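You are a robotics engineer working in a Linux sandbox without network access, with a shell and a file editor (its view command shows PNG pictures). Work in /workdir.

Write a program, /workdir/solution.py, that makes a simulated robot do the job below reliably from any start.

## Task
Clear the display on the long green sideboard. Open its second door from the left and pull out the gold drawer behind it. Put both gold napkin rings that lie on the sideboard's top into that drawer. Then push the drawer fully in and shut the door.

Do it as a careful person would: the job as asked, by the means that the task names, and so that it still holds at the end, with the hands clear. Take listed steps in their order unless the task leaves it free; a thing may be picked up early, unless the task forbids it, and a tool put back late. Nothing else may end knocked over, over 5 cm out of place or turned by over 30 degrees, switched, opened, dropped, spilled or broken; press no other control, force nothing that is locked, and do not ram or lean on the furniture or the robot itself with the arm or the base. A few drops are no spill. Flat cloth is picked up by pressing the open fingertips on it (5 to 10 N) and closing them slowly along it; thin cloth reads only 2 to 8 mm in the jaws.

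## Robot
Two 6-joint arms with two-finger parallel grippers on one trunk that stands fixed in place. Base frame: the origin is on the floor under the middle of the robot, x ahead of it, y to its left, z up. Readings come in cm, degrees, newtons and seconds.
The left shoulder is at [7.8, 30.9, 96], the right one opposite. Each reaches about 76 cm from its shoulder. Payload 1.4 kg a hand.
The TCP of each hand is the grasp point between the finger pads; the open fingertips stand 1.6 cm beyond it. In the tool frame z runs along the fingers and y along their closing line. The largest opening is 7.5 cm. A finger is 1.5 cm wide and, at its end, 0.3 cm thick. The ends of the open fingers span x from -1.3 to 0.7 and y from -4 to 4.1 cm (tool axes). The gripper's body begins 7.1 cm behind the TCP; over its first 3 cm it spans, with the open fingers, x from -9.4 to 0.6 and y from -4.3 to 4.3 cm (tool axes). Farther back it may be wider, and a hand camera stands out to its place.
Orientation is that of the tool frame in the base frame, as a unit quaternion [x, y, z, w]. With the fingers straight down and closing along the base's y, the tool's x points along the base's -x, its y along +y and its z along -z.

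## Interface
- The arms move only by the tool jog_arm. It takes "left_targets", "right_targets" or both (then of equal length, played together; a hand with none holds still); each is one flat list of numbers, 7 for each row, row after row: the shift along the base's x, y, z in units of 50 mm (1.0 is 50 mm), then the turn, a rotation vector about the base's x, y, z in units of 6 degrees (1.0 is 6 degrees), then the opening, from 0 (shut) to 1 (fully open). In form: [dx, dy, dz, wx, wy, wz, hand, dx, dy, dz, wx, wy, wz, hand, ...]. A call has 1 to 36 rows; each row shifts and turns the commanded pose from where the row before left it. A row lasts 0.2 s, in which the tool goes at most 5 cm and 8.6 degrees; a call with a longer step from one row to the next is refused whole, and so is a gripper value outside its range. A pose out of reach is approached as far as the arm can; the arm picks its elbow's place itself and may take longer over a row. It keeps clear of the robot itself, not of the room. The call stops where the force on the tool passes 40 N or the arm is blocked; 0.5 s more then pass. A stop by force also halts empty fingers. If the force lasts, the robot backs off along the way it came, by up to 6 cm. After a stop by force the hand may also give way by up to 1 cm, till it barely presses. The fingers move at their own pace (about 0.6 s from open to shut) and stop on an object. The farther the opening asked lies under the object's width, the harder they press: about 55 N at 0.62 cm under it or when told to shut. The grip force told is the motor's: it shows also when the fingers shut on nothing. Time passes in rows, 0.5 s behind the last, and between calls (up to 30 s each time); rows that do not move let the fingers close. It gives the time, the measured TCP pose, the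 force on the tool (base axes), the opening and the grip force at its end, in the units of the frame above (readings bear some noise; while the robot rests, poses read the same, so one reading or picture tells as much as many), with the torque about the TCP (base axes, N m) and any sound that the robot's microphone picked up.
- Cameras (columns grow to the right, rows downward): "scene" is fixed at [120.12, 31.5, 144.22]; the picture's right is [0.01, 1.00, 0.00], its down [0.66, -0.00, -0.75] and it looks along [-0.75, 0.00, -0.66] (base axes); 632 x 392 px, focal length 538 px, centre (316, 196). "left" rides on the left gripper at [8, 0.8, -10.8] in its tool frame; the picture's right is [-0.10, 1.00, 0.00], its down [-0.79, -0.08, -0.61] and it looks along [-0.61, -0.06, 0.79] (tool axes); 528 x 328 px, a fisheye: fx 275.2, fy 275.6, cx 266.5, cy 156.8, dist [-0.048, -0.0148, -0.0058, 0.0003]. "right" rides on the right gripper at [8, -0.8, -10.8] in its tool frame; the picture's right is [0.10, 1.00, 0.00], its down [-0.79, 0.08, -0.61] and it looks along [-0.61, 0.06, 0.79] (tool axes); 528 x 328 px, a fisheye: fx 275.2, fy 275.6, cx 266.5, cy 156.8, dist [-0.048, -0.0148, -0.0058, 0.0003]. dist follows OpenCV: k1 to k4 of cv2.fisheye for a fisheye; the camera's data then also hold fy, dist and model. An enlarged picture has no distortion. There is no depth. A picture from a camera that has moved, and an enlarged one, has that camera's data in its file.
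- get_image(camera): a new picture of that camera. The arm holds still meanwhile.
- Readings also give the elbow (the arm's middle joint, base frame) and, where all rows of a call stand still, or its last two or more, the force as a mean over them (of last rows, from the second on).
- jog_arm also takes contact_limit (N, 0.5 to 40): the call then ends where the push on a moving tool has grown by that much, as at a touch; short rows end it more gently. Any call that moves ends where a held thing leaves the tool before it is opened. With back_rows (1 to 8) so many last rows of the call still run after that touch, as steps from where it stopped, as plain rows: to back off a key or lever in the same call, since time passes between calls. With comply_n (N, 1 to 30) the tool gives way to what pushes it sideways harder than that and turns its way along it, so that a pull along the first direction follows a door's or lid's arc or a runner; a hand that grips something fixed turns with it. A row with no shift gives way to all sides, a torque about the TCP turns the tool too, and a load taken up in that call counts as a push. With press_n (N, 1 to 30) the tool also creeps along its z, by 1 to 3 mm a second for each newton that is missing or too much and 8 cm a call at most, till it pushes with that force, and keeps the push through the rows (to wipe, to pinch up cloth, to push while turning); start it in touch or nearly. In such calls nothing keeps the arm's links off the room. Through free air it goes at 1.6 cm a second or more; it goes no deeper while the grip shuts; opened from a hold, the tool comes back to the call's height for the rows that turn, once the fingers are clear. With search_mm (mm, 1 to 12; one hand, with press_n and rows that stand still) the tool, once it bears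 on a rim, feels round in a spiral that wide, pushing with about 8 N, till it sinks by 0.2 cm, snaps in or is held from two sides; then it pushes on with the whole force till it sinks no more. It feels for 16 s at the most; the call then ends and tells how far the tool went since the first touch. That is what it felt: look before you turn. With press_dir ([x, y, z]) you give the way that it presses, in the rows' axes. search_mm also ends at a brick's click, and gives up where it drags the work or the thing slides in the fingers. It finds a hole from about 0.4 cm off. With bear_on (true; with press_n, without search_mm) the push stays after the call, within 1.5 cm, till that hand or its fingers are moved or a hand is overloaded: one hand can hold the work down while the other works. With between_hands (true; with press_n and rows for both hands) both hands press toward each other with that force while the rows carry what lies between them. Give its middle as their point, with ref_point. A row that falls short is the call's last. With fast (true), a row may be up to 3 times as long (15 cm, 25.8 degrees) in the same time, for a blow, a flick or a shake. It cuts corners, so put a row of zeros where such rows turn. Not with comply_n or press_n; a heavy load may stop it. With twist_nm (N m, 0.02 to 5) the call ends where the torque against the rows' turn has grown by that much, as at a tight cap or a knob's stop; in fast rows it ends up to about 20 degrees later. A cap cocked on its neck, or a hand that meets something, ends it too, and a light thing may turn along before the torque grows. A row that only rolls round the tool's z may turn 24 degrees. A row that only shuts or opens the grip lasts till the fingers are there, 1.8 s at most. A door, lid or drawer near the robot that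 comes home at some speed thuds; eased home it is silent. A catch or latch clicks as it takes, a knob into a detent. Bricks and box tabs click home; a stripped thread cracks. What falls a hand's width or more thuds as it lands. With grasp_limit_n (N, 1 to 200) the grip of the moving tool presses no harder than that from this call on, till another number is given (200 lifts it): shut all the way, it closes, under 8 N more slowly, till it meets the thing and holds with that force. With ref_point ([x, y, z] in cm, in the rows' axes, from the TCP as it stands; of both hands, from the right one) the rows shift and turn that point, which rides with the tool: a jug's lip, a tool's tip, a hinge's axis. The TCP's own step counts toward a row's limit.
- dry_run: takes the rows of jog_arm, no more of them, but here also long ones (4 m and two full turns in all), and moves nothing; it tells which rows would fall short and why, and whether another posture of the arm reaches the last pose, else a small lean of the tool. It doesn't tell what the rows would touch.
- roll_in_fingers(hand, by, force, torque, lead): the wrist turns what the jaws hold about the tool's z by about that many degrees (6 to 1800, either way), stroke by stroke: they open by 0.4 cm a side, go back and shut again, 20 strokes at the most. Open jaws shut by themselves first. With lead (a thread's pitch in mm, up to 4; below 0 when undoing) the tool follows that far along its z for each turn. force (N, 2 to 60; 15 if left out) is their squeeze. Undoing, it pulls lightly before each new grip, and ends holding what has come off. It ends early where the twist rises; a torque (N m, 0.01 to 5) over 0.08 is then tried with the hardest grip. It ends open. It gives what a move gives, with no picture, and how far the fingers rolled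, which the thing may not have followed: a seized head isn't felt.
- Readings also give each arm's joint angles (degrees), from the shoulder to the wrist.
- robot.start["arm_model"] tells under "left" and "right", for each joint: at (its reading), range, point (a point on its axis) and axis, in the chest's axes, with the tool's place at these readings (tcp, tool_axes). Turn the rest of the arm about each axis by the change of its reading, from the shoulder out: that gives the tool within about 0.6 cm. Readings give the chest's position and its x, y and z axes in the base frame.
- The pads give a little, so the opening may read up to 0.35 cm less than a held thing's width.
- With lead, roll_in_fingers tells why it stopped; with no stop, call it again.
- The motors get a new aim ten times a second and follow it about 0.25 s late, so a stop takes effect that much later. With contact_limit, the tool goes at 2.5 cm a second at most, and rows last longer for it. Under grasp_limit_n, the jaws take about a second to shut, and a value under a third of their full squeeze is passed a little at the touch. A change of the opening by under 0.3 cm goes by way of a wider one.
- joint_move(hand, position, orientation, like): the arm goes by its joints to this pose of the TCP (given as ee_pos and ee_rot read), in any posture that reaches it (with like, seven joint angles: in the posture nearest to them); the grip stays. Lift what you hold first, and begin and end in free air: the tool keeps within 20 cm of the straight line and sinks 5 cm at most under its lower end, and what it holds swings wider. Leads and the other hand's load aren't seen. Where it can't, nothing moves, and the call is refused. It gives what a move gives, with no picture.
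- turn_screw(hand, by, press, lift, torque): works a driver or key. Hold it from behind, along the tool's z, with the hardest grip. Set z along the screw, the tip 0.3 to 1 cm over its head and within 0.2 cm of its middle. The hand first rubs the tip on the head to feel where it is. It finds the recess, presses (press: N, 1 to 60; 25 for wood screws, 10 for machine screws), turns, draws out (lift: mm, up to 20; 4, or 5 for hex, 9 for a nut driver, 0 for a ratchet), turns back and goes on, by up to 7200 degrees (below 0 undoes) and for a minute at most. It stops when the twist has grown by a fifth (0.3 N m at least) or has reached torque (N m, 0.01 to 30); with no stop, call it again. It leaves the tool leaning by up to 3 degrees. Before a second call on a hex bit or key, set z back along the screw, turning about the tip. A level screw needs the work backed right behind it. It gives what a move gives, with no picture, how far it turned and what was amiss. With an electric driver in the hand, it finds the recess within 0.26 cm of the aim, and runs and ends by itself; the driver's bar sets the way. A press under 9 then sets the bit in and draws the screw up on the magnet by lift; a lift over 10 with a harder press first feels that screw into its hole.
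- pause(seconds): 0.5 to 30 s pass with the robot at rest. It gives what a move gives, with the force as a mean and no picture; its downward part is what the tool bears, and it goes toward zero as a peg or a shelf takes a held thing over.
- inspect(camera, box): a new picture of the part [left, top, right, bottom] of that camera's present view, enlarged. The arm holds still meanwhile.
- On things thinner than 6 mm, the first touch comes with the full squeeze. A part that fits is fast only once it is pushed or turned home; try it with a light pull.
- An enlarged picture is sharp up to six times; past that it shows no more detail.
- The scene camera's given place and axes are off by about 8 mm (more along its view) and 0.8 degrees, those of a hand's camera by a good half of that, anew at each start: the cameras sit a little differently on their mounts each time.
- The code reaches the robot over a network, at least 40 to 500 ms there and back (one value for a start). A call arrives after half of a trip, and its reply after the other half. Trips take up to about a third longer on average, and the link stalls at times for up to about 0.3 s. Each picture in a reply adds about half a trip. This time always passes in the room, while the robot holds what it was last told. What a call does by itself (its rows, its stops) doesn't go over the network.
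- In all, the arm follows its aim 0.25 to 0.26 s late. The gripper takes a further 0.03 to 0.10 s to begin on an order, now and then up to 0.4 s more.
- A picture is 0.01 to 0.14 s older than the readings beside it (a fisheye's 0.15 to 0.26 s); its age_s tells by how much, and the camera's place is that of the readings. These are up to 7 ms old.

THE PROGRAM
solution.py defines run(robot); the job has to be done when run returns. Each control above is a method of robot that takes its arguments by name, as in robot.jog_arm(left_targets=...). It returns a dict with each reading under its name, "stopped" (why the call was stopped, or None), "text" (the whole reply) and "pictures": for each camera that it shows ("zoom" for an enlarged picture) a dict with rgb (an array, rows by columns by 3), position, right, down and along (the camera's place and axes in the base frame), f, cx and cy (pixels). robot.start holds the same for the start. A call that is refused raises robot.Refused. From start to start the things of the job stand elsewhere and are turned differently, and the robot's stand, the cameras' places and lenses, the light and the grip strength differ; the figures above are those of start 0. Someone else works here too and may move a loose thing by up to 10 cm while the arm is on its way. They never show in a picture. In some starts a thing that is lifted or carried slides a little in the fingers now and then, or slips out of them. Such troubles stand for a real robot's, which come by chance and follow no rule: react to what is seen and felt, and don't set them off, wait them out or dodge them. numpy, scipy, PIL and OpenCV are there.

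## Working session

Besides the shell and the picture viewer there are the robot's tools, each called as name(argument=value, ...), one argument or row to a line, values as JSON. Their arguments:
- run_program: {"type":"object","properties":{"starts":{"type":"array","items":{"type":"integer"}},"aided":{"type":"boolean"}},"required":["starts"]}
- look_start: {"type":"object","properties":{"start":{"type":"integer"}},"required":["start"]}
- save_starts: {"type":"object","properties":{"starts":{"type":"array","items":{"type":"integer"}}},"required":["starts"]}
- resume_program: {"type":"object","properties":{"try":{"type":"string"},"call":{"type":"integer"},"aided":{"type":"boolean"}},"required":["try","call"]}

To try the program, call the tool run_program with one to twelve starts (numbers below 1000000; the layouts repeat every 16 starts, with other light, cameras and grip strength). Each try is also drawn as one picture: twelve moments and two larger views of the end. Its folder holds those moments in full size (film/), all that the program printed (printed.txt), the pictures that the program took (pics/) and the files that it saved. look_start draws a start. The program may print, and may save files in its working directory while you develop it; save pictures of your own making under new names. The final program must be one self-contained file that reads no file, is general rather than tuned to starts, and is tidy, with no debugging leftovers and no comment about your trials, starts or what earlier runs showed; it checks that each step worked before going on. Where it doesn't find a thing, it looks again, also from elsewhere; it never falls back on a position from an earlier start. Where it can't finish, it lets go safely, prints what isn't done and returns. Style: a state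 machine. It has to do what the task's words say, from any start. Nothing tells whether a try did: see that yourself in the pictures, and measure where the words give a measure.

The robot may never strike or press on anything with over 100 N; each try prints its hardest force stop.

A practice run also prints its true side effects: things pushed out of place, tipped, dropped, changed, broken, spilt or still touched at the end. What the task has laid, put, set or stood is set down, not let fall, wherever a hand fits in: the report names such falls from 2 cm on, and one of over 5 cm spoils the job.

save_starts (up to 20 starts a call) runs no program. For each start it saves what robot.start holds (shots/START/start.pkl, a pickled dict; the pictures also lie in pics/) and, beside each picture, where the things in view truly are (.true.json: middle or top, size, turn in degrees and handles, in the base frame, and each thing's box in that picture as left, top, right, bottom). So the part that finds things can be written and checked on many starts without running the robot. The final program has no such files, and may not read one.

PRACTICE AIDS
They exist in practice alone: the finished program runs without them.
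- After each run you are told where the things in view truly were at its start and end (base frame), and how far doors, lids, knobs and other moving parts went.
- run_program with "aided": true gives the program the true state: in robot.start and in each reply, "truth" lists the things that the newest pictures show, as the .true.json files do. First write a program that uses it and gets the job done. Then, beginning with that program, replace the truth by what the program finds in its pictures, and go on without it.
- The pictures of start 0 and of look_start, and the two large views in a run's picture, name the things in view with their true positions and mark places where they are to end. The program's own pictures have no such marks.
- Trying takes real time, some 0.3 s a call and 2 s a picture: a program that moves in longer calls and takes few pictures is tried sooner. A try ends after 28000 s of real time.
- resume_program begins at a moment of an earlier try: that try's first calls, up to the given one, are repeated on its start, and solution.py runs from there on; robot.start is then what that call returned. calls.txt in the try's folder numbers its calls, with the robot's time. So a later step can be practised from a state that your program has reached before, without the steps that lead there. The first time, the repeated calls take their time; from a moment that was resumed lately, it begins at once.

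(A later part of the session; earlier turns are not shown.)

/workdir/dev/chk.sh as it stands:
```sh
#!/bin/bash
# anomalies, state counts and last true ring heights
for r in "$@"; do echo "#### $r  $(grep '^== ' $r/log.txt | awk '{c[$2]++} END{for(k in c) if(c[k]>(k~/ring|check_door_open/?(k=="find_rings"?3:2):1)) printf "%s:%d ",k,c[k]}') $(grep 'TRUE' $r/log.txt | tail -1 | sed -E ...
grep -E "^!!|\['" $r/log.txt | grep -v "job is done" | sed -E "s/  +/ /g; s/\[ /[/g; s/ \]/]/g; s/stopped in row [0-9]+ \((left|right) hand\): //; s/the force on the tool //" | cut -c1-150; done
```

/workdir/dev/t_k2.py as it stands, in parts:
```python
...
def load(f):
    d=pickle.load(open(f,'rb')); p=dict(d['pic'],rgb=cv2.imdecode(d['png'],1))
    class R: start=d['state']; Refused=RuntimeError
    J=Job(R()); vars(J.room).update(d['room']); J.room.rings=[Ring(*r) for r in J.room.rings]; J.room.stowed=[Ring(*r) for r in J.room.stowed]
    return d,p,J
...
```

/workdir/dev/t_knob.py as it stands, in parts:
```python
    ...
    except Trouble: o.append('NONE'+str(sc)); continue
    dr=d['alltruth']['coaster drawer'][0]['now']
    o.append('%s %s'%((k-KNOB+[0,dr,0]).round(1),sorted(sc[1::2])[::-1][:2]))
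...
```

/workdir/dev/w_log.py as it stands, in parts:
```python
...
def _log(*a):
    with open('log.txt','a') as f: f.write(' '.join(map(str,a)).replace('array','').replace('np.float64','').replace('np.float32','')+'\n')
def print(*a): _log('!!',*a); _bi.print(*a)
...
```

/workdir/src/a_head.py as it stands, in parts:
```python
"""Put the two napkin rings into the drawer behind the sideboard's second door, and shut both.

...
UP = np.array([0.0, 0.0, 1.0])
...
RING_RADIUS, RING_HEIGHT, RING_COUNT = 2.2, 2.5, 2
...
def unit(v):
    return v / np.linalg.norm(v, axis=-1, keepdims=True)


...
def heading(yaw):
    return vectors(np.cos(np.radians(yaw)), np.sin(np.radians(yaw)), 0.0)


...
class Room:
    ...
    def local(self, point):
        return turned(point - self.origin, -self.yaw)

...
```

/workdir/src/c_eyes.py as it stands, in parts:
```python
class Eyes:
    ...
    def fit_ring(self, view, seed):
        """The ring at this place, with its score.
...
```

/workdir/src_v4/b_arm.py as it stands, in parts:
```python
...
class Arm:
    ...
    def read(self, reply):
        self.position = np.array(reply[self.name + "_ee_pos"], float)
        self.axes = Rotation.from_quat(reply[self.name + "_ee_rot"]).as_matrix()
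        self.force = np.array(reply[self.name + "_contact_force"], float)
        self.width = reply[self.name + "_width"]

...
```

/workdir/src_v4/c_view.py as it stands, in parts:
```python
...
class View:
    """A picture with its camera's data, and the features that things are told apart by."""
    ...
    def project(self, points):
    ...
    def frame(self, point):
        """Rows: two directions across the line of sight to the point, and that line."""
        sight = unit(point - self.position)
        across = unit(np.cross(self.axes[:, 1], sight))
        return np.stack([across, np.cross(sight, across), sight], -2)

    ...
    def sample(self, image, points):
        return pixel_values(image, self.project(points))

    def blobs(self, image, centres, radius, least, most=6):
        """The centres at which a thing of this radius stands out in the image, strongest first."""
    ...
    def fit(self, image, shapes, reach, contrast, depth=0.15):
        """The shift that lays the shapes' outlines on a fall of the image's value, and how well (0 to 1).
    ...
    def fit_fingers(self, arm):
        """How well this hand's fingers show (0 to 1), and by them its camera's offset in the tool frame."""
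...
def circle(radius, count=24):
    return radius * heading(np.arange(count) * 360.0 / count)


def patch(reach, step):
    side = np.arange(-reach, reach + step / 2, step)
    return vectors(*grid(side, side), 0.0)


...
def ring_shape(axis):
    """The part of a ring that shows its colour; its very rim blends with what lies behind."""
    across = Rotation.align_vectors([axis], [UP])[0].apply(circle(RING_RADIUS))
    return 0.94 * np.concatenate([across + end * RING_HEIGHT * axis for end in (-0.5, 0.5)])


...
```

```bash
cd /workdir; dev/chk.sh runs/034_*; for r in runs/034_*; do echo "## $r"; awk '/== grip_knob/{p=1} /== find_rings/{if(p) exit} p' $r/log.txt | grep -v "^   end\|survey" | tail -n +10 | sed -E 's/ +/ /g' | cut -c1-120; done
```

```text
#### runs/034_start296010  pick_ring:10 pull_door_ajar:2 find_rings:6 forced:2   [[18.2, -5. , 65.2], [39.3, 7.3, 65.2]]
 #89 177s l n=2 [20.6 -8.3 81.7] lag [-0.1 -0.3 -0.9] F [4. 6. -2.] w 5.98 t56 e74 ['heard: thud']
!! stow_ring: FORCED drop
 #107 207s l n=7 [20. -9.6 82.1] lag [-0.4 -0.3 -0.9] F [5. 6. -2.] w 6.03 t50 e71 ['heard: thud']
!! stow_ring: FORCED drop
!! a ring has fallen into the drawer and cannot be picked up again
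 #130 244s l n=3 [19.6 -7.2 69.3] lag [0. 0. 0.] F [-2. -5. 0.] w 0.0 t30 e38 ['the held thing left the tool; ']
!! stow_ring: the left arm was stopped (the held thing left the tool; the commanded pose is now the measured one)
!! pick_ring: the fingers did not get around the ring
 #222 436s r n=6 [25.9 6.8 65.7] lag [-0.8 -0.6 -0.7] F [2. -10. 6.] w 0.0 t74 e30 ['heard: thud']
 #223 438s r n=6 [25.8 6.7 65.5] lag [0. 0. 0.] F [2. -2. 2.] w 0.0 t74 e30 ['changed']
 #224 440s r n=18 [25.8 6.7 65.5] lag [0. 0. 0.] F [0. -2. 1.] w 0.0 t73 e30 ['changed']
 #238 485s r n=24 [16.8 -3. 72.] lag [-0.3 -0. 0.3] F [-3. 4. -2.] w 0.0 t71 e70 ['heard: click']
 #244 504s r n=6 [22.2 1.7 72.6] lag [0. 0. 0.] F [1. -1. 0.] w 0.0 t72 e65 ['changed']
 #245 507s r n=15 [22. 1.6 72.5] lag [0. 0. 0.] F [1. -3. 4.] w 0.0 t71 e65 ['changed']
#### runs/034_start3  pick_ring:9 pull_door_ajar:2 find_rings:8 stow_ring:4 forced:2 check_ring:4   [[24.4, -7.6, 65.2], [ 16.6, -10.7, 65.2]]
 #90 147s l n=2 [19.1 -7.5 81.7] lag [-0.1 -0. 0.3] F [-8. -0. 1.] w 6.01 t30 e73 ['heard: thud']
!! stow_ring: FORCED drop
 #105 166s l n=2 [17.9 -8. 80.7] lag [-0.3 0.1 -0.6] F [5. 0. -2.] w 5.95 t35 e85 ['heard: thud']
!! stow_ring: FORCED drop
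 #205 340s r n=6 [30.5 6.7 65.5] lag [-0.2 -0.7 -0.9] F [-3. -12. 9.] w 0.0 t83 e52 ['heard: thud']
 #206 342s r n=6 [30.5 6.7 65.4] lag [0. 0. 0.] F [0. -0. -0.] w 0.0 t83 e52 ['changed']
 #207 343s r n=18 [30.6 6.7 65.4] lag [0. 0. 0.] F [1. 1. -2.] w 0.0 t84 e51 ['changed']
 #222 387s r n=17 [6.4 -4.3 72.6] lag [0.2 -0.2 0.5] F [-0. -2. 2.] w 0.0 t45 e93 ['heard: click']
#### runs/034_start751021  pick_ring:9 find_rings:9   [[20.2, -5.6, 65.2], [36.1, 7.9, 77.2]]
 #85 166s l n=4 [24.7 -8. 81.3] lag [-0.3 0. -0.8] F [6. 3. -2.] w 5.96 t41 e73 ['heard: thud']
!! stow_ring: FORCED drop
!! a ring is not seen anywhere within reach
 #204 387s r n=21 [6.4 -3.7 72.3] lag [0.3 -0. 0.5] F [2. -13. 5.] w 0.0 t60 e46 ['heard: click']
 #205 389s r n=41 [6.6 -3.3 72.6] lag [0. 0. 0.] F [-0. 1. -0.] w 0.0 t61 e45 ['changed']
 #208 400s r n=6 [10.5 0.6 72.6] lag [0. 0. 0.] F [-1. 3. -1.] w 0.0 t65 e27 ['changed']
 #209 402s r n=11 [10.5 0.4 72.1] lag [0. 0. 0.] F [-1. 6. -2.] w 0.0 t63 e23 ['changed']
!! Not done: put both rings into the drawer
#### runs/034_start9  shut_door:3 pick_ring:10 check_door_shut:3 find_rings:10 forced:2   [[19.1, -5.7, 65.2], [25.3, -7.3, 65.2]]
!! stow_ring: FORCED drop
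 #103 166s l n=9 [19.9 -8.7 81.7] lag [0.1 0.3 0.2] F [-6. 0. 0.] w 6.01 t34 e99 ['heard: thud']
!! stow_ring: FORCED drop
 #134 206s l n=1 [0.8 -9.7 71.5] lag [0. 0. 0.] F [0. -1. 3.] w 6.8 t20 e126 ['passed its limit at 51 N (the readings are from after the stop); the co
!! pick_ring: the left arm was stopped (passed its limit at 51 N (the readings are from after the stop); the commanded pose is now the measured one)
 #239 348s l n=6 [29.9 5.7 65.3] lag [1. -2. -0.7] F [-4. -5. 3.] w 0.0 t84 e67 ['heard: thud']
 #309 514s l n=4 [6. -4.4 71.8] lag [0.3 -0.3 -0.2] F [-1. -1. -1.] w 0.0 t5 e105 ['heard: click']
## runs/034_start296010
 #49 109s r n=3 [21.3 4.3 64.9] lag [-0.5 0.2 0.9] F [ 2. -6. 4.] w 3.99 t81 e38 
 #50 111s r n=3 [21.4 4.9 64.7] lag [-0.3 0.1 0.8] F [ 2. -5. 4.] w 3.99 t81 e33 
 #51 112s r n=3 [21.1 5.8 64.6] lag [-0.3 0.2 0.8] F [-1. 2. -2.] w 3.99 t81 e26 
 -- measure_knob #53 [20.87 6.47 64.55] 
 #54 116s r n=3 [21.2 5.8 64.5] lag [-0.2 0.2 0.7] F [ 1. -3. 3.] w 2.9 t81 e26 
 #55 118s r n=2 [20.9 6.5 64.8] lag [-0.4 0.3 1.1] F [-0. -0. 1.] w 2.9 t81 e20 
 #56 119s r n=3 [20.9 6.5 64.8] lag [-0.4 0.4 1.1] F [-0. 1. 0.] w 1.7 t81 e20 
== pull_drawer #56
 #57 121s r n=6 [20.9 2.4 65.2] lag [-0.5 0.8 1.5] F [-1. 4. -0.] w 1.72 t79 e45 
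 #58 123s r n=5 [21. -1.1 65.4] lag [-0.4 1.3 1.6] F [-3. 8. -6.] w 1.72 t74 e59 
 #59 125s r n=5 [21.2 -4.7 65.5] lag [-0.2 1.6 1.7] F [-1. 5. -5.] w 1.72 t69 e71 
 #60 127s r n=5 [21.2 -8.3 65.7] lag [-0.1 2. 1.8] F [-1. 6. -3.] w 1.72 t65 e80 
 #61 129s r n=5 [ 21.4 -11.9 65.8] lag [0.1 2.3 1.9] F [-0. 5. -3.] w 1.72 t60 e87 
 #62 131s r n=6 [ 21.5 -15.8 65.9] lag [0.1 2.5 1.9] F [1. 5. 0.] w 1.72 t60 e95 
 #63 133s r n=3 [ 21.2 -17.5 64.8] lag [-0.1 0.8 0.8] F [-0. 0. 1.] w 4.54 t57 e96 
 #64 135s r n=3 [ 22.6 -20.7 65.2] lag [ 0.6 -0.2 -0.7] F [-2. 3. -6.] w 4.54 t54 e104 
== check_drawer_out #64
 -- measure_knob #66 [ 21.32 -15.43 65.44] 
 #67 139s r n=5 [ 23.2 -20.9 71.9] lag [ 0.2 -0. -0.4] F [-2. 3. -6.] w 4.54 t55 e111 
 #68 142s r n=8 [ 22.5 -12.6 81.1] lag [0. 0.1 0.7] F [-2. 2. 2.] w 7.5 t21 e47 
## runs/034_start3
 #51 92s r n=3 [20.4 5.9 66.9] lag [0.2 0.1 0.8] F [ 1. -3. 4.] w 3.97 t81 e69 
 -- measure_knob #53 [20.36 6.37 66.8 ] 
 #54 95s r n=3 [20.4 5.9 66.8] lag [0.2 0.2 0.6] F [ 0. -4. 4.] w 2.87 t81 e68 
 #55 96s r n=2 [20.4 6.2 66.7] lag [0.2 0.1 0.6] F [-1. -9. 7.] w 2.87 t81 e67 
 #56 97s r n=3 [20.3 6.2 66.7] lag [0.2 0.1 0.6] F [ 0. -5. 4.] w 1.73 t81 e67 
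== pull_drawer #56
 #57 99s r n=6 [20.5 2.2 66.7] lag [0.3 0.6 0.6] F [-0. 5. -0.] w 1.73 t77 e81 
 #58 101s r n=5 [20.7 -1.8 66.7] lag [0.5 0.6 0.5] F [1. 5. 0.] w 1.73 t72 e92 
 #59 102s r n=5 [20.8 -5.6 66.7] lag [0.6 0.8 0.5] F [ 1. 4. -0.] w 1.73 t67 e102 
 #60 104s r n=5 [20.9 -9.5 66.8] lag [0.7 0.8 0.5] F [ 2. 5. -4.] w 1.73 t62 e110 
 #61 106s r n=6 [ 21. -13.5 66.7] lag [0.8 0.8 0.4] F [2. 3. 0.] w 1.73 t61 e119 
 #62 107s r n=5 [ 21.1 -17.3 66.6] lag [0.9 1. 0.3] F [ 2. 2. -8.] w 1.73 t57 e126 
 #63 108s r n=3 [ 20.7 -18.2 66.2] lag [ 0.5 0.2 -0.2] F [ 1. 0. -3.] w 4.54 t55 e127 
 #64 110s r n=4 [ 20.5 -21.4 67. ] lag [-0.1 -0.3 -0.5] F [-1. 1. -3.] w 4.54 t54 e134 
== check_drawer_out #64
 -- measure_knob #66 [ 21.42 -16.65 66.66] 
 #67 113s r n=5 [ 20.4 -21.5 74.2] lag [ 0. 0.1 -0.1] F [ 1. 1. -6.] w 4.54 t55 e141 
 #68 117s r n=14 [ 21.2 -10.9 81.6] lag [ 0.2 -0. 0.3] F [-0. -8. 0.] w 7.5 t11 e61 
## runs/034_start751021
 #46 103s l n=3 [20.6 4.9 66.6] lag [0.3 0.1 0.8] F [-4. -2. 4.] w 3.98 t86 e61 
 #47 105s l n=3 [20.8 5.7 66.6] lag [0.3 0. 0.8] F [-4. -3. 5.] w 3.98 t86 e59 
 -- measure_knob #49 [20.88 6.47 66.64] 
 #50 108s l n=3 [20.8 5.7 66.5] lag [0.3 0.1 0.7] F [-4. -2. 4.] w 2.88 t86 e59 
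 #51 110s l n=2 [20.9 5.8 66.5] lag [ 0.3 -0.4 0.6] F [-5. -5. 5.] w 2.88 t86 e58 
 #52 112s l n=3 [20.8 5.8 66.4] lag [ 0.2 -0.4 0.5] F [-4. -4. 5.] w 1.71 t85 e58 
== pull_drawer #52
 #53 114s l n=6 [21. 2.4 66.4] lag [0.5 0.7 0.7] F [ 4. 4. -0.] w 1.71 t86 e63 
 #54 116s l n=6 [21. -1.4 66.4] lag [0.6 0.9 0.7] F [6. 4. 0.] w 1.71 t86 e67 
 #55 118s l n=6 [21. -5.7 66.5] lag [0.6 0.7 0.7] F [5. 3. 0.] w 1.68 t86 e75 
 #56 120s l n=6 [21. -9.7 66.5] lag [0.7 0.7 0.7] F [ 6. 4. -2.] w 1.65 t86 e80 
 #57 122s l n=6 [ 21. -13.7 66.5] lag [0.8 0.8 0.7] F [8. 4. 0.] w 1.68 t86 e83 
 #58 124s l n=6 [ 20.9 -17.7 66.5] lag [0.8 0.8 0.7] F [ 7. 4. -0.] w 1.71 t86 e87 
 #59 126s l n=3 [ 20.2 -18.4 66. ] lag [0.2 0.1 0.2] F [-0. 0. -0.] w 4.51 t85 e88 
 #60 127s l n=4 [ 18. -21.2 65.4] lag [-0.2 0.2 -0.2] F [ 2. 0. -1.] w 4.51 t85 e92 
== check_drawer_out #60
 -- measure_knob #62 [ 21.64 -16.35 66.85] 
 #63 131s l n=5 [ 17.5 -21.2 72.2] lag [-0.2 0.2 -0.4] F [ 2. 1. -6.] w 4.51 t85 e104 
 #64 136s l n=15 [ 20.1 -10.8 80.4] lag [-0.3 -0. -0.9] F [-3. -1. -1.] w 7.5 t10 e35 
## runs/034_start9
 #51 90s l n=3 [21.1 5. 65.9] lag [ 0.2 -0.1 0.5] F [-0. -1. 0.] w 3.99 t80 e87 
 -- measure_knob #53 [21.47 5.9 65.96] 
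 #54 92s l n=3 [21.3 5. 65.8] lag [ 0.4 -0.1 0.4] F [-2. -1. 3.] w 2.89 t80 e87 
 #55 94s l n=3 [21.3 5.1 65.8] lag [ 0.2 -0.7 0.3] F [-3. -4. 5.] w 2.89 t80 e87 
 #56 95s l n=3 [21.3 5.2 65.8] lag [ 0.2 -0.6 0.2] F [-3. -4. 4.] w 1.69 t80 e87 
== pull_drawer #56
 #57 97s l n=6 [21.2 2.1 65.9] lag [0.3 0.9 0.4] F [ 3. 3. -0.] w 1.68 t76 e90 
 #58 99s l n=6 [21.1 -1.7 65.9] lag [0.3 1.1 0.4] F [3. 3. 0.] w 1.65 t76 e92 
 #59 100s l n=6 [21. -5.2 65.9] lag [0.3 1.6 0.3] F [5. 3. 1.] w 1.68 t77 e94 
 #60 102s l n=6 [20.8 -9.2 65.9] lag [0.3 1.6 0.3] F [5. 4. 1.] w 1.73 t77 e96 
 #61 104s l n=5 [ 20.6 -13.1 65.9] lag [0.2 1.7 0.3] F [ 2. 3. -0.] w 1.77 t77 e96 
 #62 106s l n=6 [ 20.6 -17.1 65.9] lag [0.1 1.8 0.4] F [-0. 4. 3.] w 1.75 t81 e91 
 #63 107s l n=3 [ 20.5 -18.7 65.7] lag [0.1 0.2 0.2] F [-0. 1. 0.] w 4.55 t81 e91 
 #64 108s l n=4 [ 18. -21. 65.3] lag [-0. 0.2 -0.5] F [ 4. 1. -7.] w 4.55 t80 e92 
== check_drawer_out #64
 -- measure_knob #66 [ 21.42 -16.08 66.3 ] 
 #67 111s l n=5 [ 17.8 -20.9 72.2] lag [ 0.1 0. -0.5] F [ 2. 1. -4.] w 4.55 t80 e102 
 #68 116s l n=14 [20.6 -7.5 81.4] lag [-0. -0.2 -0.4] F [ 0. -0. -1.] w 7.5 t0 e57 
```

```bash
cd /workdir; f(){ awk '/== forced/{p=1} /== push_drawer/{if(p) exit} p' $1/log.txt | grep -v "^   end" | sed -E 's/[()]//g; s/ +/ /g; s/\[ /[/g; s/ \]/]/g; s/lag \[[^]]*\] //; s/orn \[[^a-zA-Z]*\] //' | cut -c1-$2; }; f runs/034_start751021 190 | head -70
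```

```text
== forced drop
 #83 162s l n=4 [21.2 14.9 80.2] F [0. -1. -2.] w 4.56 t50 e34 
 #84 165s l n=10 [23.6 -2.7 81.] F [5. 3. -2.] w 4.56 t42 e70 
 #85 166s l n=4 [24.7 -8. 81.3] F [6. 3. -2.] w 5.96 t41 e73 ['heard: thud']
 #86 168s l n=3 [24.7 -7.9 81.3] F [4. 1. -1.] w 0.0 t41 e74 
!! stow_ring: FORCED drop
== find_rings #86
 -- survey #88 [[[36.3, 7.8, 76.9], 'flat'], []] co [[5., -5.], [37., -4.]] TRUE [[21.1, -5. , 65.2], [36.1, 7.9, 77.2]]
== pick_ring #88
 #89 172s l n=5 [31.6 3.7 84.7] F [-8. -4. 2.] w 6.78 t66 e59 
 -- ring #91 [36. 8.1 77.1] [0. 0. 1.] TRUE [[21.1, -5. , 65.2], [36.1, 7.9, 77.2]]
 #92 176s l n=4 [33.8 6.2 81.4] F [-9. -4. 2.] w 6.78 t67 e45 
 #93 177s l n=1 [33.8 6.2 80.7] F [-8. -5. 2.] w 6.78 t66 e45 
 -- measure_ring #95 None 
== find_rings #95
 -- survey #97 [[], []] co [[5., -5.], [37., -4.]] TRUE [[21.1, -5. , 65.2], [36.1, 7.9, 77.2]]
 -- survey #99 [[[36.5, 6.9, 77.2], 'flat'], [[21. , -5.8, 65.2], 'flat']] co [[5., -5.], [37., -5.]] TRUE [[21.1, -5. , 65.2], [36.1, 7.9, 77.2]]
== pick_ring #99
 #100 187s l n=9 [17.2 -6.1 74.8] F [5. 2. -3.] w 6.78 t33 e83 
 -- ring #102 [21.3 -5.2 64.8] [0. 0. 1.] TRUE [[21.1, -5. , 65.2], [36.1, 7.9, 77.2]]
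 #103 190s l n=5 [19.1 -5.1 70.2] F [-5. -1. 3.] w 6.78 t33 e76 
 #104 192s l n=1 [19.3 -5.4 69.8] F [-5. -3. 3.] w 6.78 t33 e75 
 -- ring #106 [21.2 -5.2 65.] [0. 0. 1.] TRUE [[21.1, -5. , 65.2], [36.1, 7.9, 77.2]]
 #107 196s l n=9 [20.7 -5.3 66.1] F [-5. -2. 2.] w 6.78 t33 e69 
 #108 198s l n=3 [20.9 -5.2 66.1] F [-3. -1. 3.] w 4.59 t33 e68 
== stow_ring #108
 #109 200s l n=4 [20.5 -5.2 69.3] F [1. 1. -3.] w 4.59 t33 e70 
 #110 202s l n=5 [19.8 -5.8 68.8] F [-7. -1. 2.] w 4.59 t33 e76 
 #111 204s l n=6 [19.9 -5.9 66.1] F [-4. -1. 2.] w 4.59 t33 e75 
 #112 206s l n=3 [20. -5.8 66.2] F [0. 1. -1.] w 6.19 t33 e75 
 #113 208s l n=8 [19.4 -6. 76.2] F [3. 2. -4.] w 6.19 t32 e77 
== check_ring #113
 #114 211s l n=4 [16.8 -7.5 82.1] F [-0. -1. 0.] w 7.5 t11 e47 
 -- survey #116 [[], [[20.1, -5.8, 64.8], 'flat']] co [[5., -5.], [36., -4.]] TRUE [[20.2, -5.6, 65.2], [36.1, 7.9, 77.2]]
== find_rings #116
 -- survey #118 [[], [[20. , -5.8, 64.9], 'flat']] co [[5., -5.], [36., -4.]] TRUE [[20.2, -5.6, 65.2], [36.1, 7.9, 77.2]]
== pick_ring #118
 #119 219s l n=9 [32. 3.4 85.3] F [-0. 0. 2.] w 6.8 t67 e59 
 -- measure_ring #121 None 
== find_rings #121
 -- survey #123 [[], []] co [[5., -5.], [36., -4.]] TRUE [[20.2, -5.6, 65.2], [36.1, 7.9, 77.2]]
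 -- survey #125 [[[36.5, 6.8, 77.2], 'flat'], [[20.2, -6.4, 65.2], 'flat']] co [[5., -5.], [37., -5.]] TRUE [[20.2, -5.6, 65.2], [36.1, 7.9, 77.2]]
== pick_ring #125
 #126 226s l n=1 [32. 3.3 85.2] F [-2. -0. 4.] w 6.8 t66 e59 
 -- measure_ring #128 None 
== find_rings #128
 -- survey #130 [[], []] co [[5., -5.], [37., -5.]] TRUE [[20.2, -5.6, 65.2], [36.1, 7.9, 77.2]]
 -- survey #132 [[[36.5, 6.8, 77.2], 'flat'], [[20.2, -6.4, 65.2], 'flat']] co [[37., -5.], [5., -5.]] TRUE [[20.2, -5.6, 65.2], [36.1, 7.9, 77.2]]
== pick_ring #132
 #133 233s l n=1 [32. 3.3 85.1] F [-2. -1. 2.] w 6.8 t66 e59 
 -- measure_ring #135 None 
== find_rings #135
 -- survey #137 [[], []] co [[37., -5.], [5., -5.]] TRUE [[20.2, -5.6, 65.2], [36.1, 7.9, 77.2]]
 -- survey #139 [[[36.5, 6.8, 77.2], 'flat'], [[20.2, -6.4, 65.2], 'flat']] co [[5., -5.], [37., -5.]] TRUE [[20.2, -5.6, 65.2], [36.1, 7.9, 77.2]]
== pick_ring #139
 #140 240s l n=1 [32. 3.3 85.1] F [-2. -1. 2.] w 6.8 t66 e59 
 -- ring #142 [36.4 8.1 77.1] [0. 0. 1.] TRUE [[20.2, -5.6, 65.2], [36.1, 7.9, 77.2]]
== pick_ring #142
 #143 243s l n=1 [31.8 4.2 84.8] F [-4. -3. 3.] w 6.8 t66 e58 
 -- ring #145 [36. 8.1 77.2] [0. 0. 1.] TRUE [[20.2, -5.6, 65.2], [36.1, 7.9, 77.2]]
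 #146 247s l n=4 [33.7 6.3 81.4] F [-12. -6. 3.] w 6.8 t67 e45 
 #147 248s l n=1 [33.6 6.3 80.4] F [-6. -3. 3.] w 6.8 t66 e45 
 -- measure_ring #149 None 
== find_rings #149
 -- survey #151 [[], []] co [[5., -5.], [37., -5.]] TRUE [[20.2, -5.6, 65.2], [36.1, 7.9, 77.2]]
 -- survey #153 [[[36.5, 6.9, 77.2], 'flat'], [[20.2, -6.4, 65.2], 'flat']] co [[5., -5.], [37., -5.]] TRUE [[20.2, -5.6, 65.2], [36.1, 7.9, 77.2]]
 #154 258s l n=17 [-15.7 -12.4 97.] F [3. 3. 2.] w 6.8 t2 e101 
 -- survey #156 [[[36.5, 6.8, 77.2], 'flat'], [[20.2, -6.4, 65.2], 'flat']] co [[37., -5.], [5., -5.]] TRUE [[20.2, -5.6, 65.2], [36.1, 7.9, 77.2]]
 #157 264s l n=12 [18.9 -10.5 81.7] F [-10. -4. -0.] w 7.5 t10 e41 
 -- survey #159 [[], [[20.1, -6. , 65.1], 'flat']] co [[36., -5.], [5., -5.]] TRUE [[20.2, -5.6, 65.2], [36.1, 7.9, 77.2]]
```

```bash
cd /workdir; f(){ awk '/== forced/{p=1} /== push_drawer/{if(p) exit} p' $1/log.txt | grep -v "^   end" | sed -E 's/[()]//g; s/ +/ /g; s/\[ /[/g; s/ \]/]/g; s/lag \[[^]]*\] //; s/orn \[[^a-zA-Z]*\] //' | cut -c1-$2; }; f runs/034_start9 190 | sed -n 22,100p | grep -v "^== "
```

```text
 #102 164s l n=12 [11.8 1.1 81.3] F [-7. -1. 0.] w 4.61 t33 e113 
 #103 166s l n=9 [19.9 -8.7 81.7] F [-6. 0. 0.] w 6.01 t34 e99 ['heard: thud']
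 #104 168s l n=3 [19.8 -8.7 81.7] F [-4. 1. 1.] w 0.0 t34 e99 
!! stow_ring: FORCED drop
 -- survey #106 [[], []] co [[4., -3.], [34., -5.]] TRUE [[15.4, -2.3, 65.2], [1.8, -8.1, 65.7]]
 -- survey #108 [[], [[15.2, -2.8, 65.2], 'flat', [1.2, -8.7, 65.2], 'flat']] co [[5., -4.], [37., -4.]] TRUE [[15.4, -2.3, 65.2], [1.8, -8.1, 65.7]]
 #109 174s l n=12 [15.2 -6. 75.8] F [-4. 0. 0.] w 6.79 t27 e90 
 -- ring #111 [14.5 -2.9 65.6] [0. 0. 1.] TRUE [[15.4, -2.3, 65.2], [1.8, -8.1, 65.7]]
 #112 176s l n=5 [14.9 -4.6 71.2] F [-0. -0. 2.] w 6.79 t27 e92 
 #113 177s l n=1 [14.4 -4.6 70.8] F [0. -1. 3.] w 6.79 t27 e93 
 -- ring #115 [14.7 -2.9 65.2] [0. 0. 1.] TRUE [[15.4, -2.3, 65.2], [1.8, -8.1, 65.7]]
 #116 181s l n=10 [14.2 -3.4 66.1] F [-2. -1. 2.] w 6.79 t27 e92 
 #117 182s l n=1 [14.9 -3.2 66.1] F [-3. -1. 2.] w 6.79 t27 e90 
 #118 183s l n=3 [14.9 -3.2 66.2] F [-2. 0. 1.] w 4.4 t27 e90 
 #119 185s l n=4 [14.8 -3.3 69.5] F [5. 1. -3.] w 4.4 t27 e91 
 #120 188s l n=14 [17.7 -6.5 68.3] F [-3. -1. 2.] w 4.4 t27 e99 
 #121 190s l n=6 [18.2 -6.4 66.1] F [-3. -2. 4.] w 4.4 t28 e97 
 #122 192s l n=3 [18.2 -6.4 65.7] F [-1. -1. 3.] w 6.0 t28 e97 
 #123 194s l n=8 [17.7 -6.5 76.6] F [1. -0. -3.] w 6.0 t27 e99 
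 #124 195s l n=3 [14.2 -7. 80.9] F [-1. -0. -3.] w 7.5 t9 e84 
 -- survey #126 [[], [[18.1, -6.5, 65.3], 'flat']] co [[5., -4.], [35., -5.]] TRUE [[19.1, -6.3, 65.2], [1.8, -8.1, 65.7]]
 -- survey #128 [[], [[18.2, -6.5, 65.2], 'flat']] co [[5., -4.], [35., -5.]] TRUE [[19.1, -6.3, 65.2], [1.8, -8.1, 65.7]]
 #129 202s l n=12 [1.4 -11.3 75.7] F [4. 0. -3.] w 6.8 t21 e125 
 -- ring #131 [1.2 -7.9 65.] [0. 0. 1.] TRUE [[19.1, -6.3, 65.2], [1.8, -8.1, 65.7]]
 #132 204s l n=5 [1.5 -9.8 71.6] F [-4. -5. 20.] w 6.8 t20 e126 
 #133 205s l n=2 [1.3 -9.6 71.3] F [-3. -6. 34.] w 6.79 t20 e126 
 #134 206s l n=1 [0.8 -9.7 71.5] F [0. -1. 3.] w 6.8 t20 e126 ['stopped in row 1 left hand: the force on the tool passed its limit at 51 N the readings are from after the stop; the commanded
!! pick_ring: the left arm was stopped stopped in row 1 left hand: the force on the tool passed its limit at 51 N the readings are from after the stop; the commanded pose is now the measured
 #135 208s l n=6 [-0.7 -9.9 77.8] F [3. 1. -2.] w 6.8 t20 e129 
 -- survey #137 [[], [[17.9, -7.1, 63.9], 'flat']] co [[35., -5.], [4., -4.]] TRUE [[19.1, -5.7, 65.2], [1.8, -7.6, 65.7]]
 -- survey #139 [[], [[19. , -6.2, 65.2], 'flat']] co [[5., -4.], [37., -4.]] TRUE [[19.1, -5.7, 65.2], [1.8, -7.6, 65.7]]
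 #140 214s l n=12 [-4.8 -10.1 96.5] F [-1. -2. -1.] w 6.8 t2 e102 
 -- survey #142 [[], [[19. , -6.2, 65.2], 'flat']] co [[5., -4.], [37., -4.]] TRUE [[19.1, -5.7, 65.2], [1.8, -7.6, 65.7]]
 #143 218s l n=11 [20.9 -7.4 81.9] F [-9. -2. 0.] w 7.5 t1 e58 
 -- survey #145 [[], [[18.3, -6.1, 65.5], 'flat', [1.4, -7.4, 67.2], 'flat']] co [[35., -5.], [4., -2.]] TRUE [[19.1, -5.7, 65.2], [1.8, -7.6, 65.7]]
 #146 222s l n=12 [2.8 -7.3 75.4] F [3. 1. -4.] w 6.8 t12 e95 
 -- ring #148 [1.1 -7.9 65.9] [0. 0. 1.] TRUE [[19.1, -5.7, 65.2], [1.8, -7.6, 65.7]]
 #149 225s l n=5 [2.3 -7.7 71.2] F [0. 2. 1.] w 6.8 t11 e98 
 #150 226s l n=1 [1. -8. 70.7] F [2. 1. -1.] w 6.8 t12 e100 
 #151 227s l n=1 [1.3 -7.9 70.8] F [-1. 1. -0.] w 6.8 t12 e100 
 -- measure_ring #153 None 
 #154 230s l n=6 [2.8 -7.6 77.] F [-0. -1. -2.] w 6.8 t12 e94 
 -- survey #156 [[], [[18.2, -6.8, 64.9], 'flat']] co [[35., -5.], [4., -2.]] TRUE [[19.1, -5.7, 65.2], [1.8, -7.6, 65.7]]
 -- survey #158 [[], [[19. , -6.2, 65.2], 'flat']] co [[5., -4.], [37., -4.]] TRUE [[19.1, -5.7, 65.2], [1.8, -7.6, 65.7]]
 #159 234s l n=7 [-4.2 -9.7 96.8] F [3. 0. 1.] w 6.8 t3 e101 
 -- survey #161 [[], [[19. , -6.2, 65.2], 'flat']] co [[5., -4.], [37., -4.]] TRUE [[19.1, -5.7, 65.2], [1.8, -7.6, 65.7]]
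 #162 239s l n=11 [20.9 -7.4 81.8] F [-6. -2. 1.] w 7.5 t1 e58 
 -- survey #164 [[], [[18.3, -6.2, 65.6], 'flat', [1.5, -7.4, 67.3], 'flat']] co [[37., -4.], [4., -2.]] TRUE [[19.1, -5.7, 65.2], [1.8, -7.6, 65.7]]
 #165 243s l n=12 [2.9 -7.2 75.4] F [-0. 0. -1.] w 6.8 t13 e94 
 -- ring #167 [1.1 -8. 65.9] [0. 0. 1.] TRUE [[19.1, -5.7, 65.2], [1.8, -7.6, 65.7]]
 #168 246s l n=5 [2.2 -7.7 71.2] F [0. 2. 4.] w 6.8 t11 e98 
 #169 247s l n=1 [1.3 -8. 70.9] F [3. 1. -1.] w 6.8 t12 e100 
 -- measure_ring #171 None 
 #172 250s l n=6 [2.9 -7.7 77.] F [-2. -1. -1.] w 6.8 t12 e94 
 -- survey #174 [[], [[18.3, -6.8, 64.8], 'flat']] co [[37., -4.], [4., -2.]] TRUE [[19.1, -5.7, 65.2], [1.8, -7.6, 65.7]]
 -- survey #176 [[], [[19. , -6.2, 65.2], 'flat']] co [[5., -4.], [37., -4.]] TRUE [[19.1, -5.7, 65.2], [1.8, -7.6, 65.7]]
 #177 255s l n=7 [-4.3 -9.8 96.7] F [1. 1. 0.] w 6.8 t3 e101 
 -- survey #179 [[], [[19. , -6.2, 65.2], 'flat', [1.2, -8.1, 65.2], 'flat']] co [[5., -4.], [37., -4.]] TRUE [[19.1, -5.7, 65.2], [1.8, -7.6, 65.7]]
 #180 259s l n=12 [1.9 -8.4 76.2] F [2. -0. 0.] w 6.8 t2 e122 
 -- measure_ring #182 None 
 -- survey #184 [[], [[18.4, -7.1, 64.2], 'flat']] co [[5., -4.], [37., -4.]] TRUE [[19.1, -5.7, 65.2], [1.8, -7.6, 65.7]]
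 -- survey #186 [[], [[19. , -6.2, 65.2], 'flat']] co [[5., -4.], [37., -4.]] TRUE [[19.1, -5.7, 65.2], [1.8, -7.6, 65.7]]
 #187 266s l n=13 [-4.7 -9.9 96.4] F [0. 0. -2.] w 6.8 t2 e102 
 -- survey #189 [[], [[19. , -6.2, 65.2], 'flat']] co [[37., -4.], [5., -4.]] TRUE [[19.1, -5.7, 65.2], [1.8, -7.6, 65.7]]
 #190 270s l n=11 [21.1 -7.5 81.9] F [1. 0. -0.] w 7.5 t1 e58 
 -- survey #192 [[], [[18.4, -6.1, 65.6], 'flat', [1.5, -7.4, 67.4], 'flat']] co [[35., -5.], [4., -2.]] TRUE [[19.1, -5.7, 65.2], [1.8, -7.6, 65.7]]
```

```bash
cd /workdir; cat dev/t_k2.py | head -20; cat > dev/pk.py <<'E'
# montage of logged pictures: pk.py COLS WIDTH run:n ...
import sys,glob,pickle,cv2,numpy as np
cols,w=int(sys.argv[1]),int(sys.argv[2]); T=[]
for a in sys.argv[3:]:
    r,ns=a.split(':')
    for n in ns.split(','):
        d=pickle.load(open(glob.glob(f'runs/{r}/v{int(n):03d}_*.pkl')[0],'rb'))
        t=cv2.resize(cv2.imdecode(d['png'],1)[...,::-1],(w,w*328//528),interpolation=cv2.INTER_AREA); cv2.putText(t,f'{r[9:]}:{n}',(3,14),0,0.5,(0,255,255),1); T.append(t)
while len(T)%cols: T.append(0*T[0])
cv2.imwrite('v/a.png',np.vstack([np.hstack(T[i:i+cols]) for i in range(0,len(T),cols)]))
E
python3 dev/pk.py 3 440 034_start751021:91,95,121 034_start9:131,153,182
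```

```text
import pickle,sys,glob,numpy as np
src=''.join(open(f).read() for f in ['src/a_head.py','src/b_arm.py','src/c_view.py','src/c_eyes.py','src/d_job.py']); exec(src)
np.set_printoptions(precision=2, suppress=True, linewidth=200)
def load(f):
    d=pickle.load(open(f,'rb')); p=dict(d['pic'],rgb=cv2.imdecode(d['png'],1))
    class R: start=d['state']; Refused=RuntimeError
    J=Job(R()); vars(J.room).update(d['room']); J.room.rings=[Ring(*r) for r in J.room.rings]; J.room.stowed=[Ring(*r) for r in J.room.stowed]
    return d,p,J
if __name__=='__main__':
  T=[]
  for a in sys.argv[1:]:
    r,n=a.split(':'); fs=sorted(glob.glob(f'runs/{r}*/v*.pkl')); f=[x for x in fs if int(x.split('/v')[-1][:3])==int(n)][0]
    d,p,J=load(f); cam=d['cam']; arm=J.arms[cam=='right']; best=(0,None); alls=[]
    for g in fs:
        if g>f: break
        d2,p2,J2=load(g)
        if d2['cam']==cam and J2.arms[cam=='right'].width>4:
            fit=View(p2).fit_fingers(J2.arms[cam=='right']); alls.append(fit)
            if best[0]<0.85: best=max(best,fit,key=lambda x:x[0])
    v=View(p); own=v.fit_fingers(arm); v.position+=arm.axes@best[1]
```

View /workdir/v/a.png

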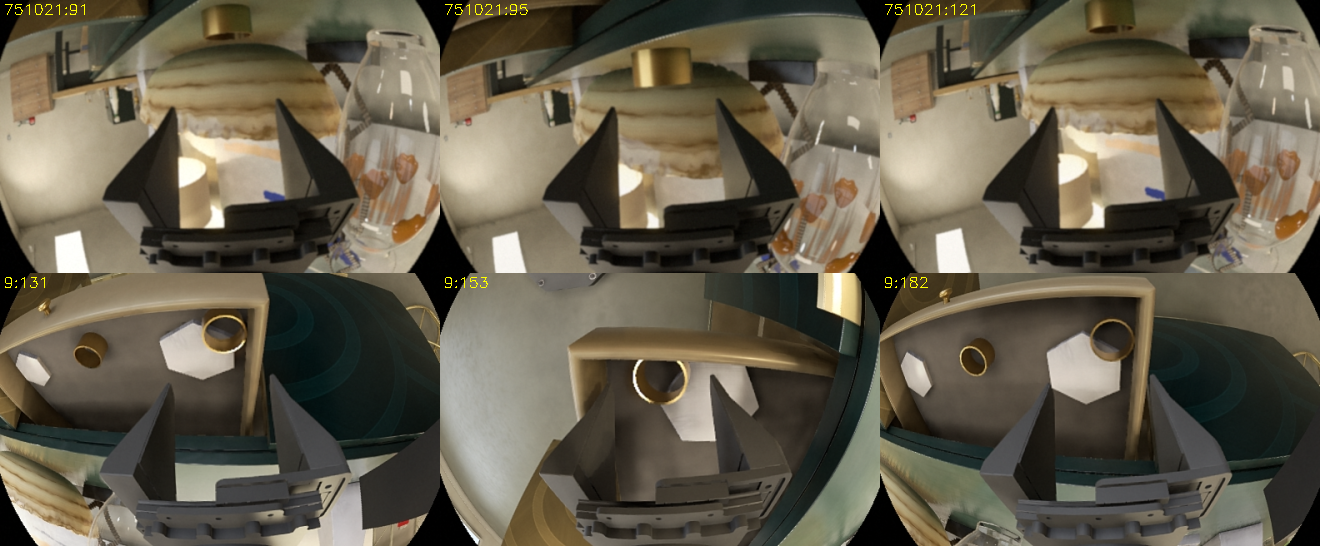

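```bash
cd /workdir; cat > dev/t_mr.py <<'E'
import sys; A=sys.argv[1:]; sys.argv=sys.argv[:1]
exec(open('dev/t_k2.py').read().split("if __name__")[0])
def getview(f):
    d,p,J=load(f); v=View(p); cam=d['cam']
    if cam!='scene':
        arm=J.arms[cam=='right']; s,o=v.fit_fingers(arm)
        if arm.width>4: v.position+=arm.axes@o
    return d,v,J
if __name__=='__main__':
  T=[]
  for a in A:
    r,ns=a.split(':')
    for n in ns.split(','):
        d,v,J=getview(glob.glob(f'runs/{r}/v{int(n):03d}_*.pkl')[0]); room=J.room
        tr=[np.array(t['centre']) for t in d['alltruth']['napkin ring']]; arm=J.arms[d['cam']=='right']
        c=min(tr,key=lambda t:np.linalg.norm(t-arm.position))
        seeds=v.blobs(v.gold,c+patch(3.5,0.35)@v.frame(c),RING_RADIUS,0.0,most=3)
        o=[]
        for s in seeds:
            sc,rg=J.eyes.fit_ring(v,s)
            around=circle(RING_RADIUS,12)[:,:2]@v.frame(s)[:2]; co,mi,ou=(v.sample(v.gold,s+k*around) for k in(.25,.55,1.5))
            o.append((s-c,'con %.2f'%((co+mi).mean()/2-np.sort(ou)[7]),'score %.2f'%sc,rg.centre-c,rg.axis[2]))
        print(n,*o,sep='\n    ')
        px=v.project(c).astype(int); x0=np.clip(px[0]-100,0,328); y0=np.clip(px[1]-70,0,188)
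        g=np.clip((v.gold-np.median(v.gold))*200+60,0,255).astype(np.uint8)
        T.append(np.vstack([cv2.imdecode(d['png'],1)[y0:y0+140,x0:x0+200,::-1],cv2.cvtColor(g[y0:y0+140,x0:x0+200],8)]))
  cv2.imwrite('v/a.png',np.hstack(T))
E
python3 dev/t_mr.py 034_start751021:91,95,121,149 034_start9:153,182 | sed 's/array//g; s/np.float64//g'
```

```text
91
    (([ 0.02,  0.73, -0.28]), 'con 0.40', 'score 0.67', ([-0.11,  0.23, -0.06]), (1.0))
    (([ 0.13, -1.93,  1.55]), 'con 0.14', 'score 0.67', ([-0.14,  0.24, -0.05]), (1.0))
    (([0.72, 3.33, 1.32]), 'con 0.05', 'score 0.29', ([-0.01,  1.5 ,  0.01]), (1.0))
95
    (([ 0.1 ,  0.72, -0.29]), 'con 0.47', 'score 0.44', ([-0.06,  0.24, -0.06]), (1.0))
    (([-0.42, -2.79,  0.11]), 'con 0.13', 'score 0.33', ([-2.63, -0.86,  0.04]), (1.0))
    (([ 0.51,  3.54, -0.75]), 'con 0.11', 'score 0.39', ([-0.18,  1.59, -0.03]), (1.0))
121
    (([0., 0., 0.]), 'con 0.40', 'score 0.48', ([-0.09, -0.03, -0.06]), (1.0))
    (([ 0.12, -2.61,  1.49]), 'con 0.14', 'score 0.48', ([-0.06, -0.03, -0.06]), (1.0))
    (([1.04, 2.82, 2.96]), 'con 0.04', 'score 0.22', ([2.69, 5.59, 4.6 ]), (1.0))
149
    (([ 0.1 ,  0.76, -0.63]), 'con 0.47', 'score 0.42', ([-3.34,  0.21, -0.05]), (1.0))
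    (([-0.32, -2.07, -0.2 ]), 'con 0.14', 'score 0.42', ([ 0.04,  0.2 , -0.06]), (1.0))
    (([ 0.52,  3.58, -1.07]), 'con 0.07', 'score 0.40', ([-2.83,  2.04, -0.2 ]), (1.0))
153
    (([ 0.99, -1.39,  0.38]), 'con 0.32', 'score 0.51', ([-0.36, -0.34,  0.12]), (1.0))
    (([-2.64,  0.33, -0.95]), 'con 0.24', 'score 0.51', ([-0.4 , -0.34,  0.21]), (1.0))
    (([-2.97, -2.82, -1.  ]), 'con 0.24', 'score 0.13', ([-2.02, -3.38, -2.71]), (1.0))
182
    (([-2.79,  0.43,  0.09]), 'con 0.27', 'score 0.69', ([-0.74, -0.97,  0.84]), (1.0))
    (([-3.39,  3.35,  1.32]), 'con 0.15', 'score 0.30', ([-3.75,  4.69, -5.43]), (1.0))
    (([ 0.63, -2.28, -0.95]), 'con 0.11', 'score 0.69', ([-0.75, -0.97,  0.85]), (1.0))
```

View /workdir/v/a.png

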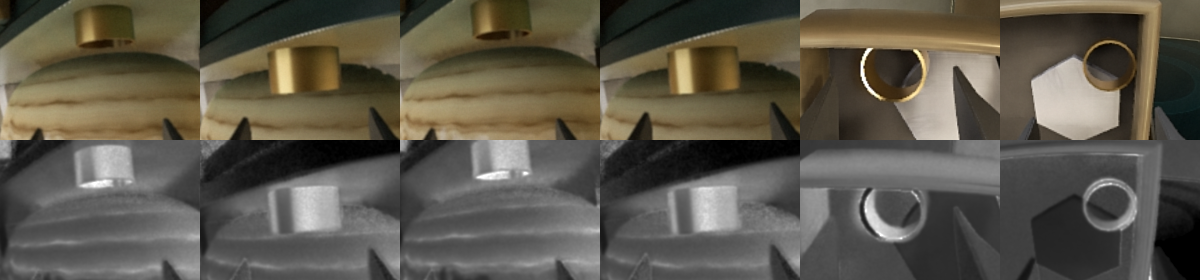

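```bash
cd /workdir; ls runs/*/v*_pick_ring.pkl | wc -l; cat > dev/t_mr2.py <<'E'
exec(open('dev/t_mr.py').read().split("if __name__=='__main__':\n  T=[]")[0])
F=sorted(glob.glob('runs/02[2-9]*/v*_pick_ring.pkl')+glob.glob('runs/03*/v*_pick_ring.pkl'))
D=[]
for f in F:
    d,v,J=getview(f)
    if not d.get('truth') or d['cam']=='scene': continue
    tr=[np.array(t['centre']) for t in d['truth'] if t['name']=='napkin ring']; arm=J.arms[d['cam']=='right']
    if not tr: continue
    c=min(tr,key=lambda t:np.linalg.norm(t-arm.position))
    if np.linalg.norm(c-arm.position)>14 or min(abs(c[2]-77.2),abs(c[2]-65.2))>0.7: continue
    D.append((f,c,v.position.copy(),[np.array(t['centre']) for t in d['alltruth']['napkin ring']]))
pickle.dump(D,open('dev/closelooks.pkl','wb')); print(len(D))
E
time python3 dev/t_mr2.py
cat > dev/t_mr3.py <<'E'
exec(open('dev/t_mr.py').read().split("if __name__=='__main__':\n  T=[]")[0])
D=pickle.load(open('dev/closelooks.pkl','rb')); rng=np.random.default_rng(0)
R={}; names=[]
for f,c,pos,alltr in D:
    d,p,J=load(f); v=View(p); v.position=pos; r,g,b=v.colours; names.append(f[5:-14])
    w=heading(rng.uniform(0,360))*8+c
    for k in (0,1,2,3):
        im=v.gold+k*(r-g); con=0.3*(1+0.25*k)
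        def best(c):
            fits=[(*v.fit(im,[s+ring_shape(UP)],1.6,con,0.15)[::-1],s) for s in v.blobs(im,c+patch(3.5,0.35)@v.frame(c),RING_RADIUS,0.1,most=2)]
            fits=[(sc,s+sh-c) for sc,sh,s in fits]
            return max([x for x in fits if np.linalg.norm(x[1][:2])<4 and abs(x[1][2])<3.5],key=lambda x:x[0],default=(0,np.zeros(3)))
        t=best(c); fs=best(w); 
        if min(np.linalg.norm((w+fs[1]-a)[:2]) for a in alltr)<4: fs=(0,0)
        R.setdefault(k,[]).append((t[0],*t[1],fs[0]))
for k in R:
    a=np.array(R[k]); e=np.linalg.norm(a[:,1:4]-np.median([np.array(R[j])[:,1:4] for j in R],0),axis=1)
    print(k,'true',np.sort(a[:,0])[:14],'median %.2f'%np.median(a[:,0]),'\n  false',np.sort(a[:,4])[::-1][:8],'dev',np.sort(e)[::-1][:6])
    print('   ',[names[i] for i in np.argsort(a[:,0])[:5]])
E
time python3 dev/t_mr3.py
```

```text
370
186
0 true [0.42 0.44 0.48 0.48 0.51 0.51 0.51 0.53 0.55 0.58 0.58 0.62 0.63 0.63] median 0.85 
  false [0.55 0.51 0.5  0.5  0.48 0.46 0.46 0.45] dev [0.39 0.32 0.29 0.28 0.26 0.25]
    ['034_start751021/v149', '034_start751021/v095', '034_start751021/v121', '034_start9/v200', '034_start9/v153']
1 true [0.44 0.46 0.49 0.49 0.5  0.51 0.51 0.52 0.56 0.57 0.58 0.6  0.6  0.63] median 0.82 
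  false [0.57 0.52 0.5  0.49 0.47 0.47 0.45 0.4 ] dev [0.22 0.12 0.11 0.1  0.1  0.1 ]
    ['034_start751021/v149', '034_start751021/v095', '034_start9/v200', '034_start751021/v121', '034_start9/v153']
2 true [0.45 0.47 0.49 0.49 0.5  0.5  0.5  0.51 0.56 0.57 0.57 0.58 0.6  0.6 ] median 0.79 
  false [0.58 0.54 0.53 0.52 0.5  0.47 0.46 0.46] dev [0.16 0.16 0.12 0.12 0.12 0.1 ]
    ['034_start751021/v149', '034_start751021/v095', '034_start751021/v121', '034_start9/v200', '034_start9/v153']
3 true [0.45 0.48 0.48 0.49 0.49 0.5  0.5  0.51 0.52 0.56 0.56 0.57 0.57 0.57] median 0.77 
  false [0.59 0.56 0.53 0.52 0.51 0.47 0.47 0.42] dev [1.98 1.65 1.31 0.77 0.76 0.43]
    ['034_start751021/v149', '034_start751021/v095', '034_start751021/v121', '034_start9/v200', '034_start9/v153']
real	0m20.108s
user	0m19.168s
sys	0m1.037s

real	0m32.221s
user	0m32.320s
sys	0m0.088s
```

```bash
cd /workdir; cat > dev/t_mr3.py <<'E'
exec(open('dev/t_mr.py').read().split("if __name__=='__main__':\n  T=[]")[0])
D=pickle.load(open('dev/closelooks.pkl','rb')); rng=np.random.default_rng(0)
T=[];Fa=[]
for f,c,pos,alltr in D:
    d,p,J=load(f); v=View(p); v.position=pos; name=f[9:-14]
    def cands(c):
        o=[]
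        for s in v.blobs(v.gold,c+patch(3.5,0.35)@v.frame(c),RING_RADIUS,0.1,most=2):
            around=circle(RING_RADIUS,12)[:,:2]@v.frame(s)[:2]; co,mi,ou=(v.sample(v.gold,s+k*around) for k in(.25,.55,1.5))
            sc,rg=J.eyes.fit_ring(v,s); e=rg.centre-c
            if np.linalg.norm(e[:2])<4 and abs(e[2])<3.5: o.append((round(sc,2),round(float((co+mi).mean()/2-np.sort(ou)[7]),2),rg.centre,name))
        return o
    o=cands(c); T.append(max(o,key=lambda x:x[0]+.5*x[1]) if o else (0,0,0,name))
    for _ in range(3):
        w=heading(rng.uniform(0,360))*rng.uniform(6,10)+c
        if (J.room.local(w)[1]<4.5 and c[2]>70) or (c[2]<70 and not(1<J.room.local(w)[0]<41 and J.room.local(w)[1]>-14)): continue
        Fa+=[x for x in cands(w) if min(np.linalg.norm(np.cross(unit(a-v.position),x[2]-v.position)) for a in alltr)>4]
print([(float(a),b,n) for a,b,_,n in sorted(T,key=lambda x:x[0])[:14]])
print(len(Fa),[(float(a),b,n) for a,b,_,n in sorted(Fa,key=lambda x:-x[0]-.5*x[1])[:14]])
E
time python3 dev/t_mr3.py
```

```text
[(0.41999998688697815, 0.47, 'start751021/v149'), (0.4399999976158142, 0.47, 'start751021/v095'), (0.47999998927116394, 0.4, 'start751021/v121'), (0.47999998927116394, 0.35, 'start9/v200'), (0.5099999904632568, 0.38, 'start751021/v128'), (0.5099999904632568, 0.32, 'start9/v153'), (0.5099999904632568, 0.34, 'start9/v171'), (0.5299999713897705, 0.38, 'start751021/v135'), (0.550000011920929, 0.38, 'start9/v218'), (0.5799999833106995, 0.7, 'start296010/v125'), (0.5799999833106995, 0.37, 'start751021/v142'), (0.6200000047683716, 0.49, 'start3/v076'), (0.6299999952316284, 0.53, 'start296010/v076'), (0.6299999952316284, 0.79, 'start296010/v148')]
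24 [(0.3100000023841858, 0.24, 'start42/v076'), (0.3100000023841858, 0.24, 'start42/v076'), (0.27000001072883606, 0.12, 'start26/v076'), (0.23999999463558197, 0.13, 'start26/v076'), (0.2199999988079071, 0.16, 'start751021/v095'), (0.2199999988079071, 0.16, 'start751021/v149'), (0.2199999988079071, 0.15, 'start751021/v149'), (0.20999999344348907, 0.14, 'start123/v091'), (0.20999999344348907, 0.14, 'start123/v091'), (0.1899999976158142, 0.17, 'start79/v094'), (0.15000000596046448, 0.25, 'start751021/v106'), (0.20000000298023224, 0.13, 'start130090/v074'), (0.20000000298023224, 0.11, 'start130090/v074'), (0.18000000715255737, 0.13, 'start26/v076')]
real	0m14.652s
user	0m14.755s
sys	0m0.088s
```

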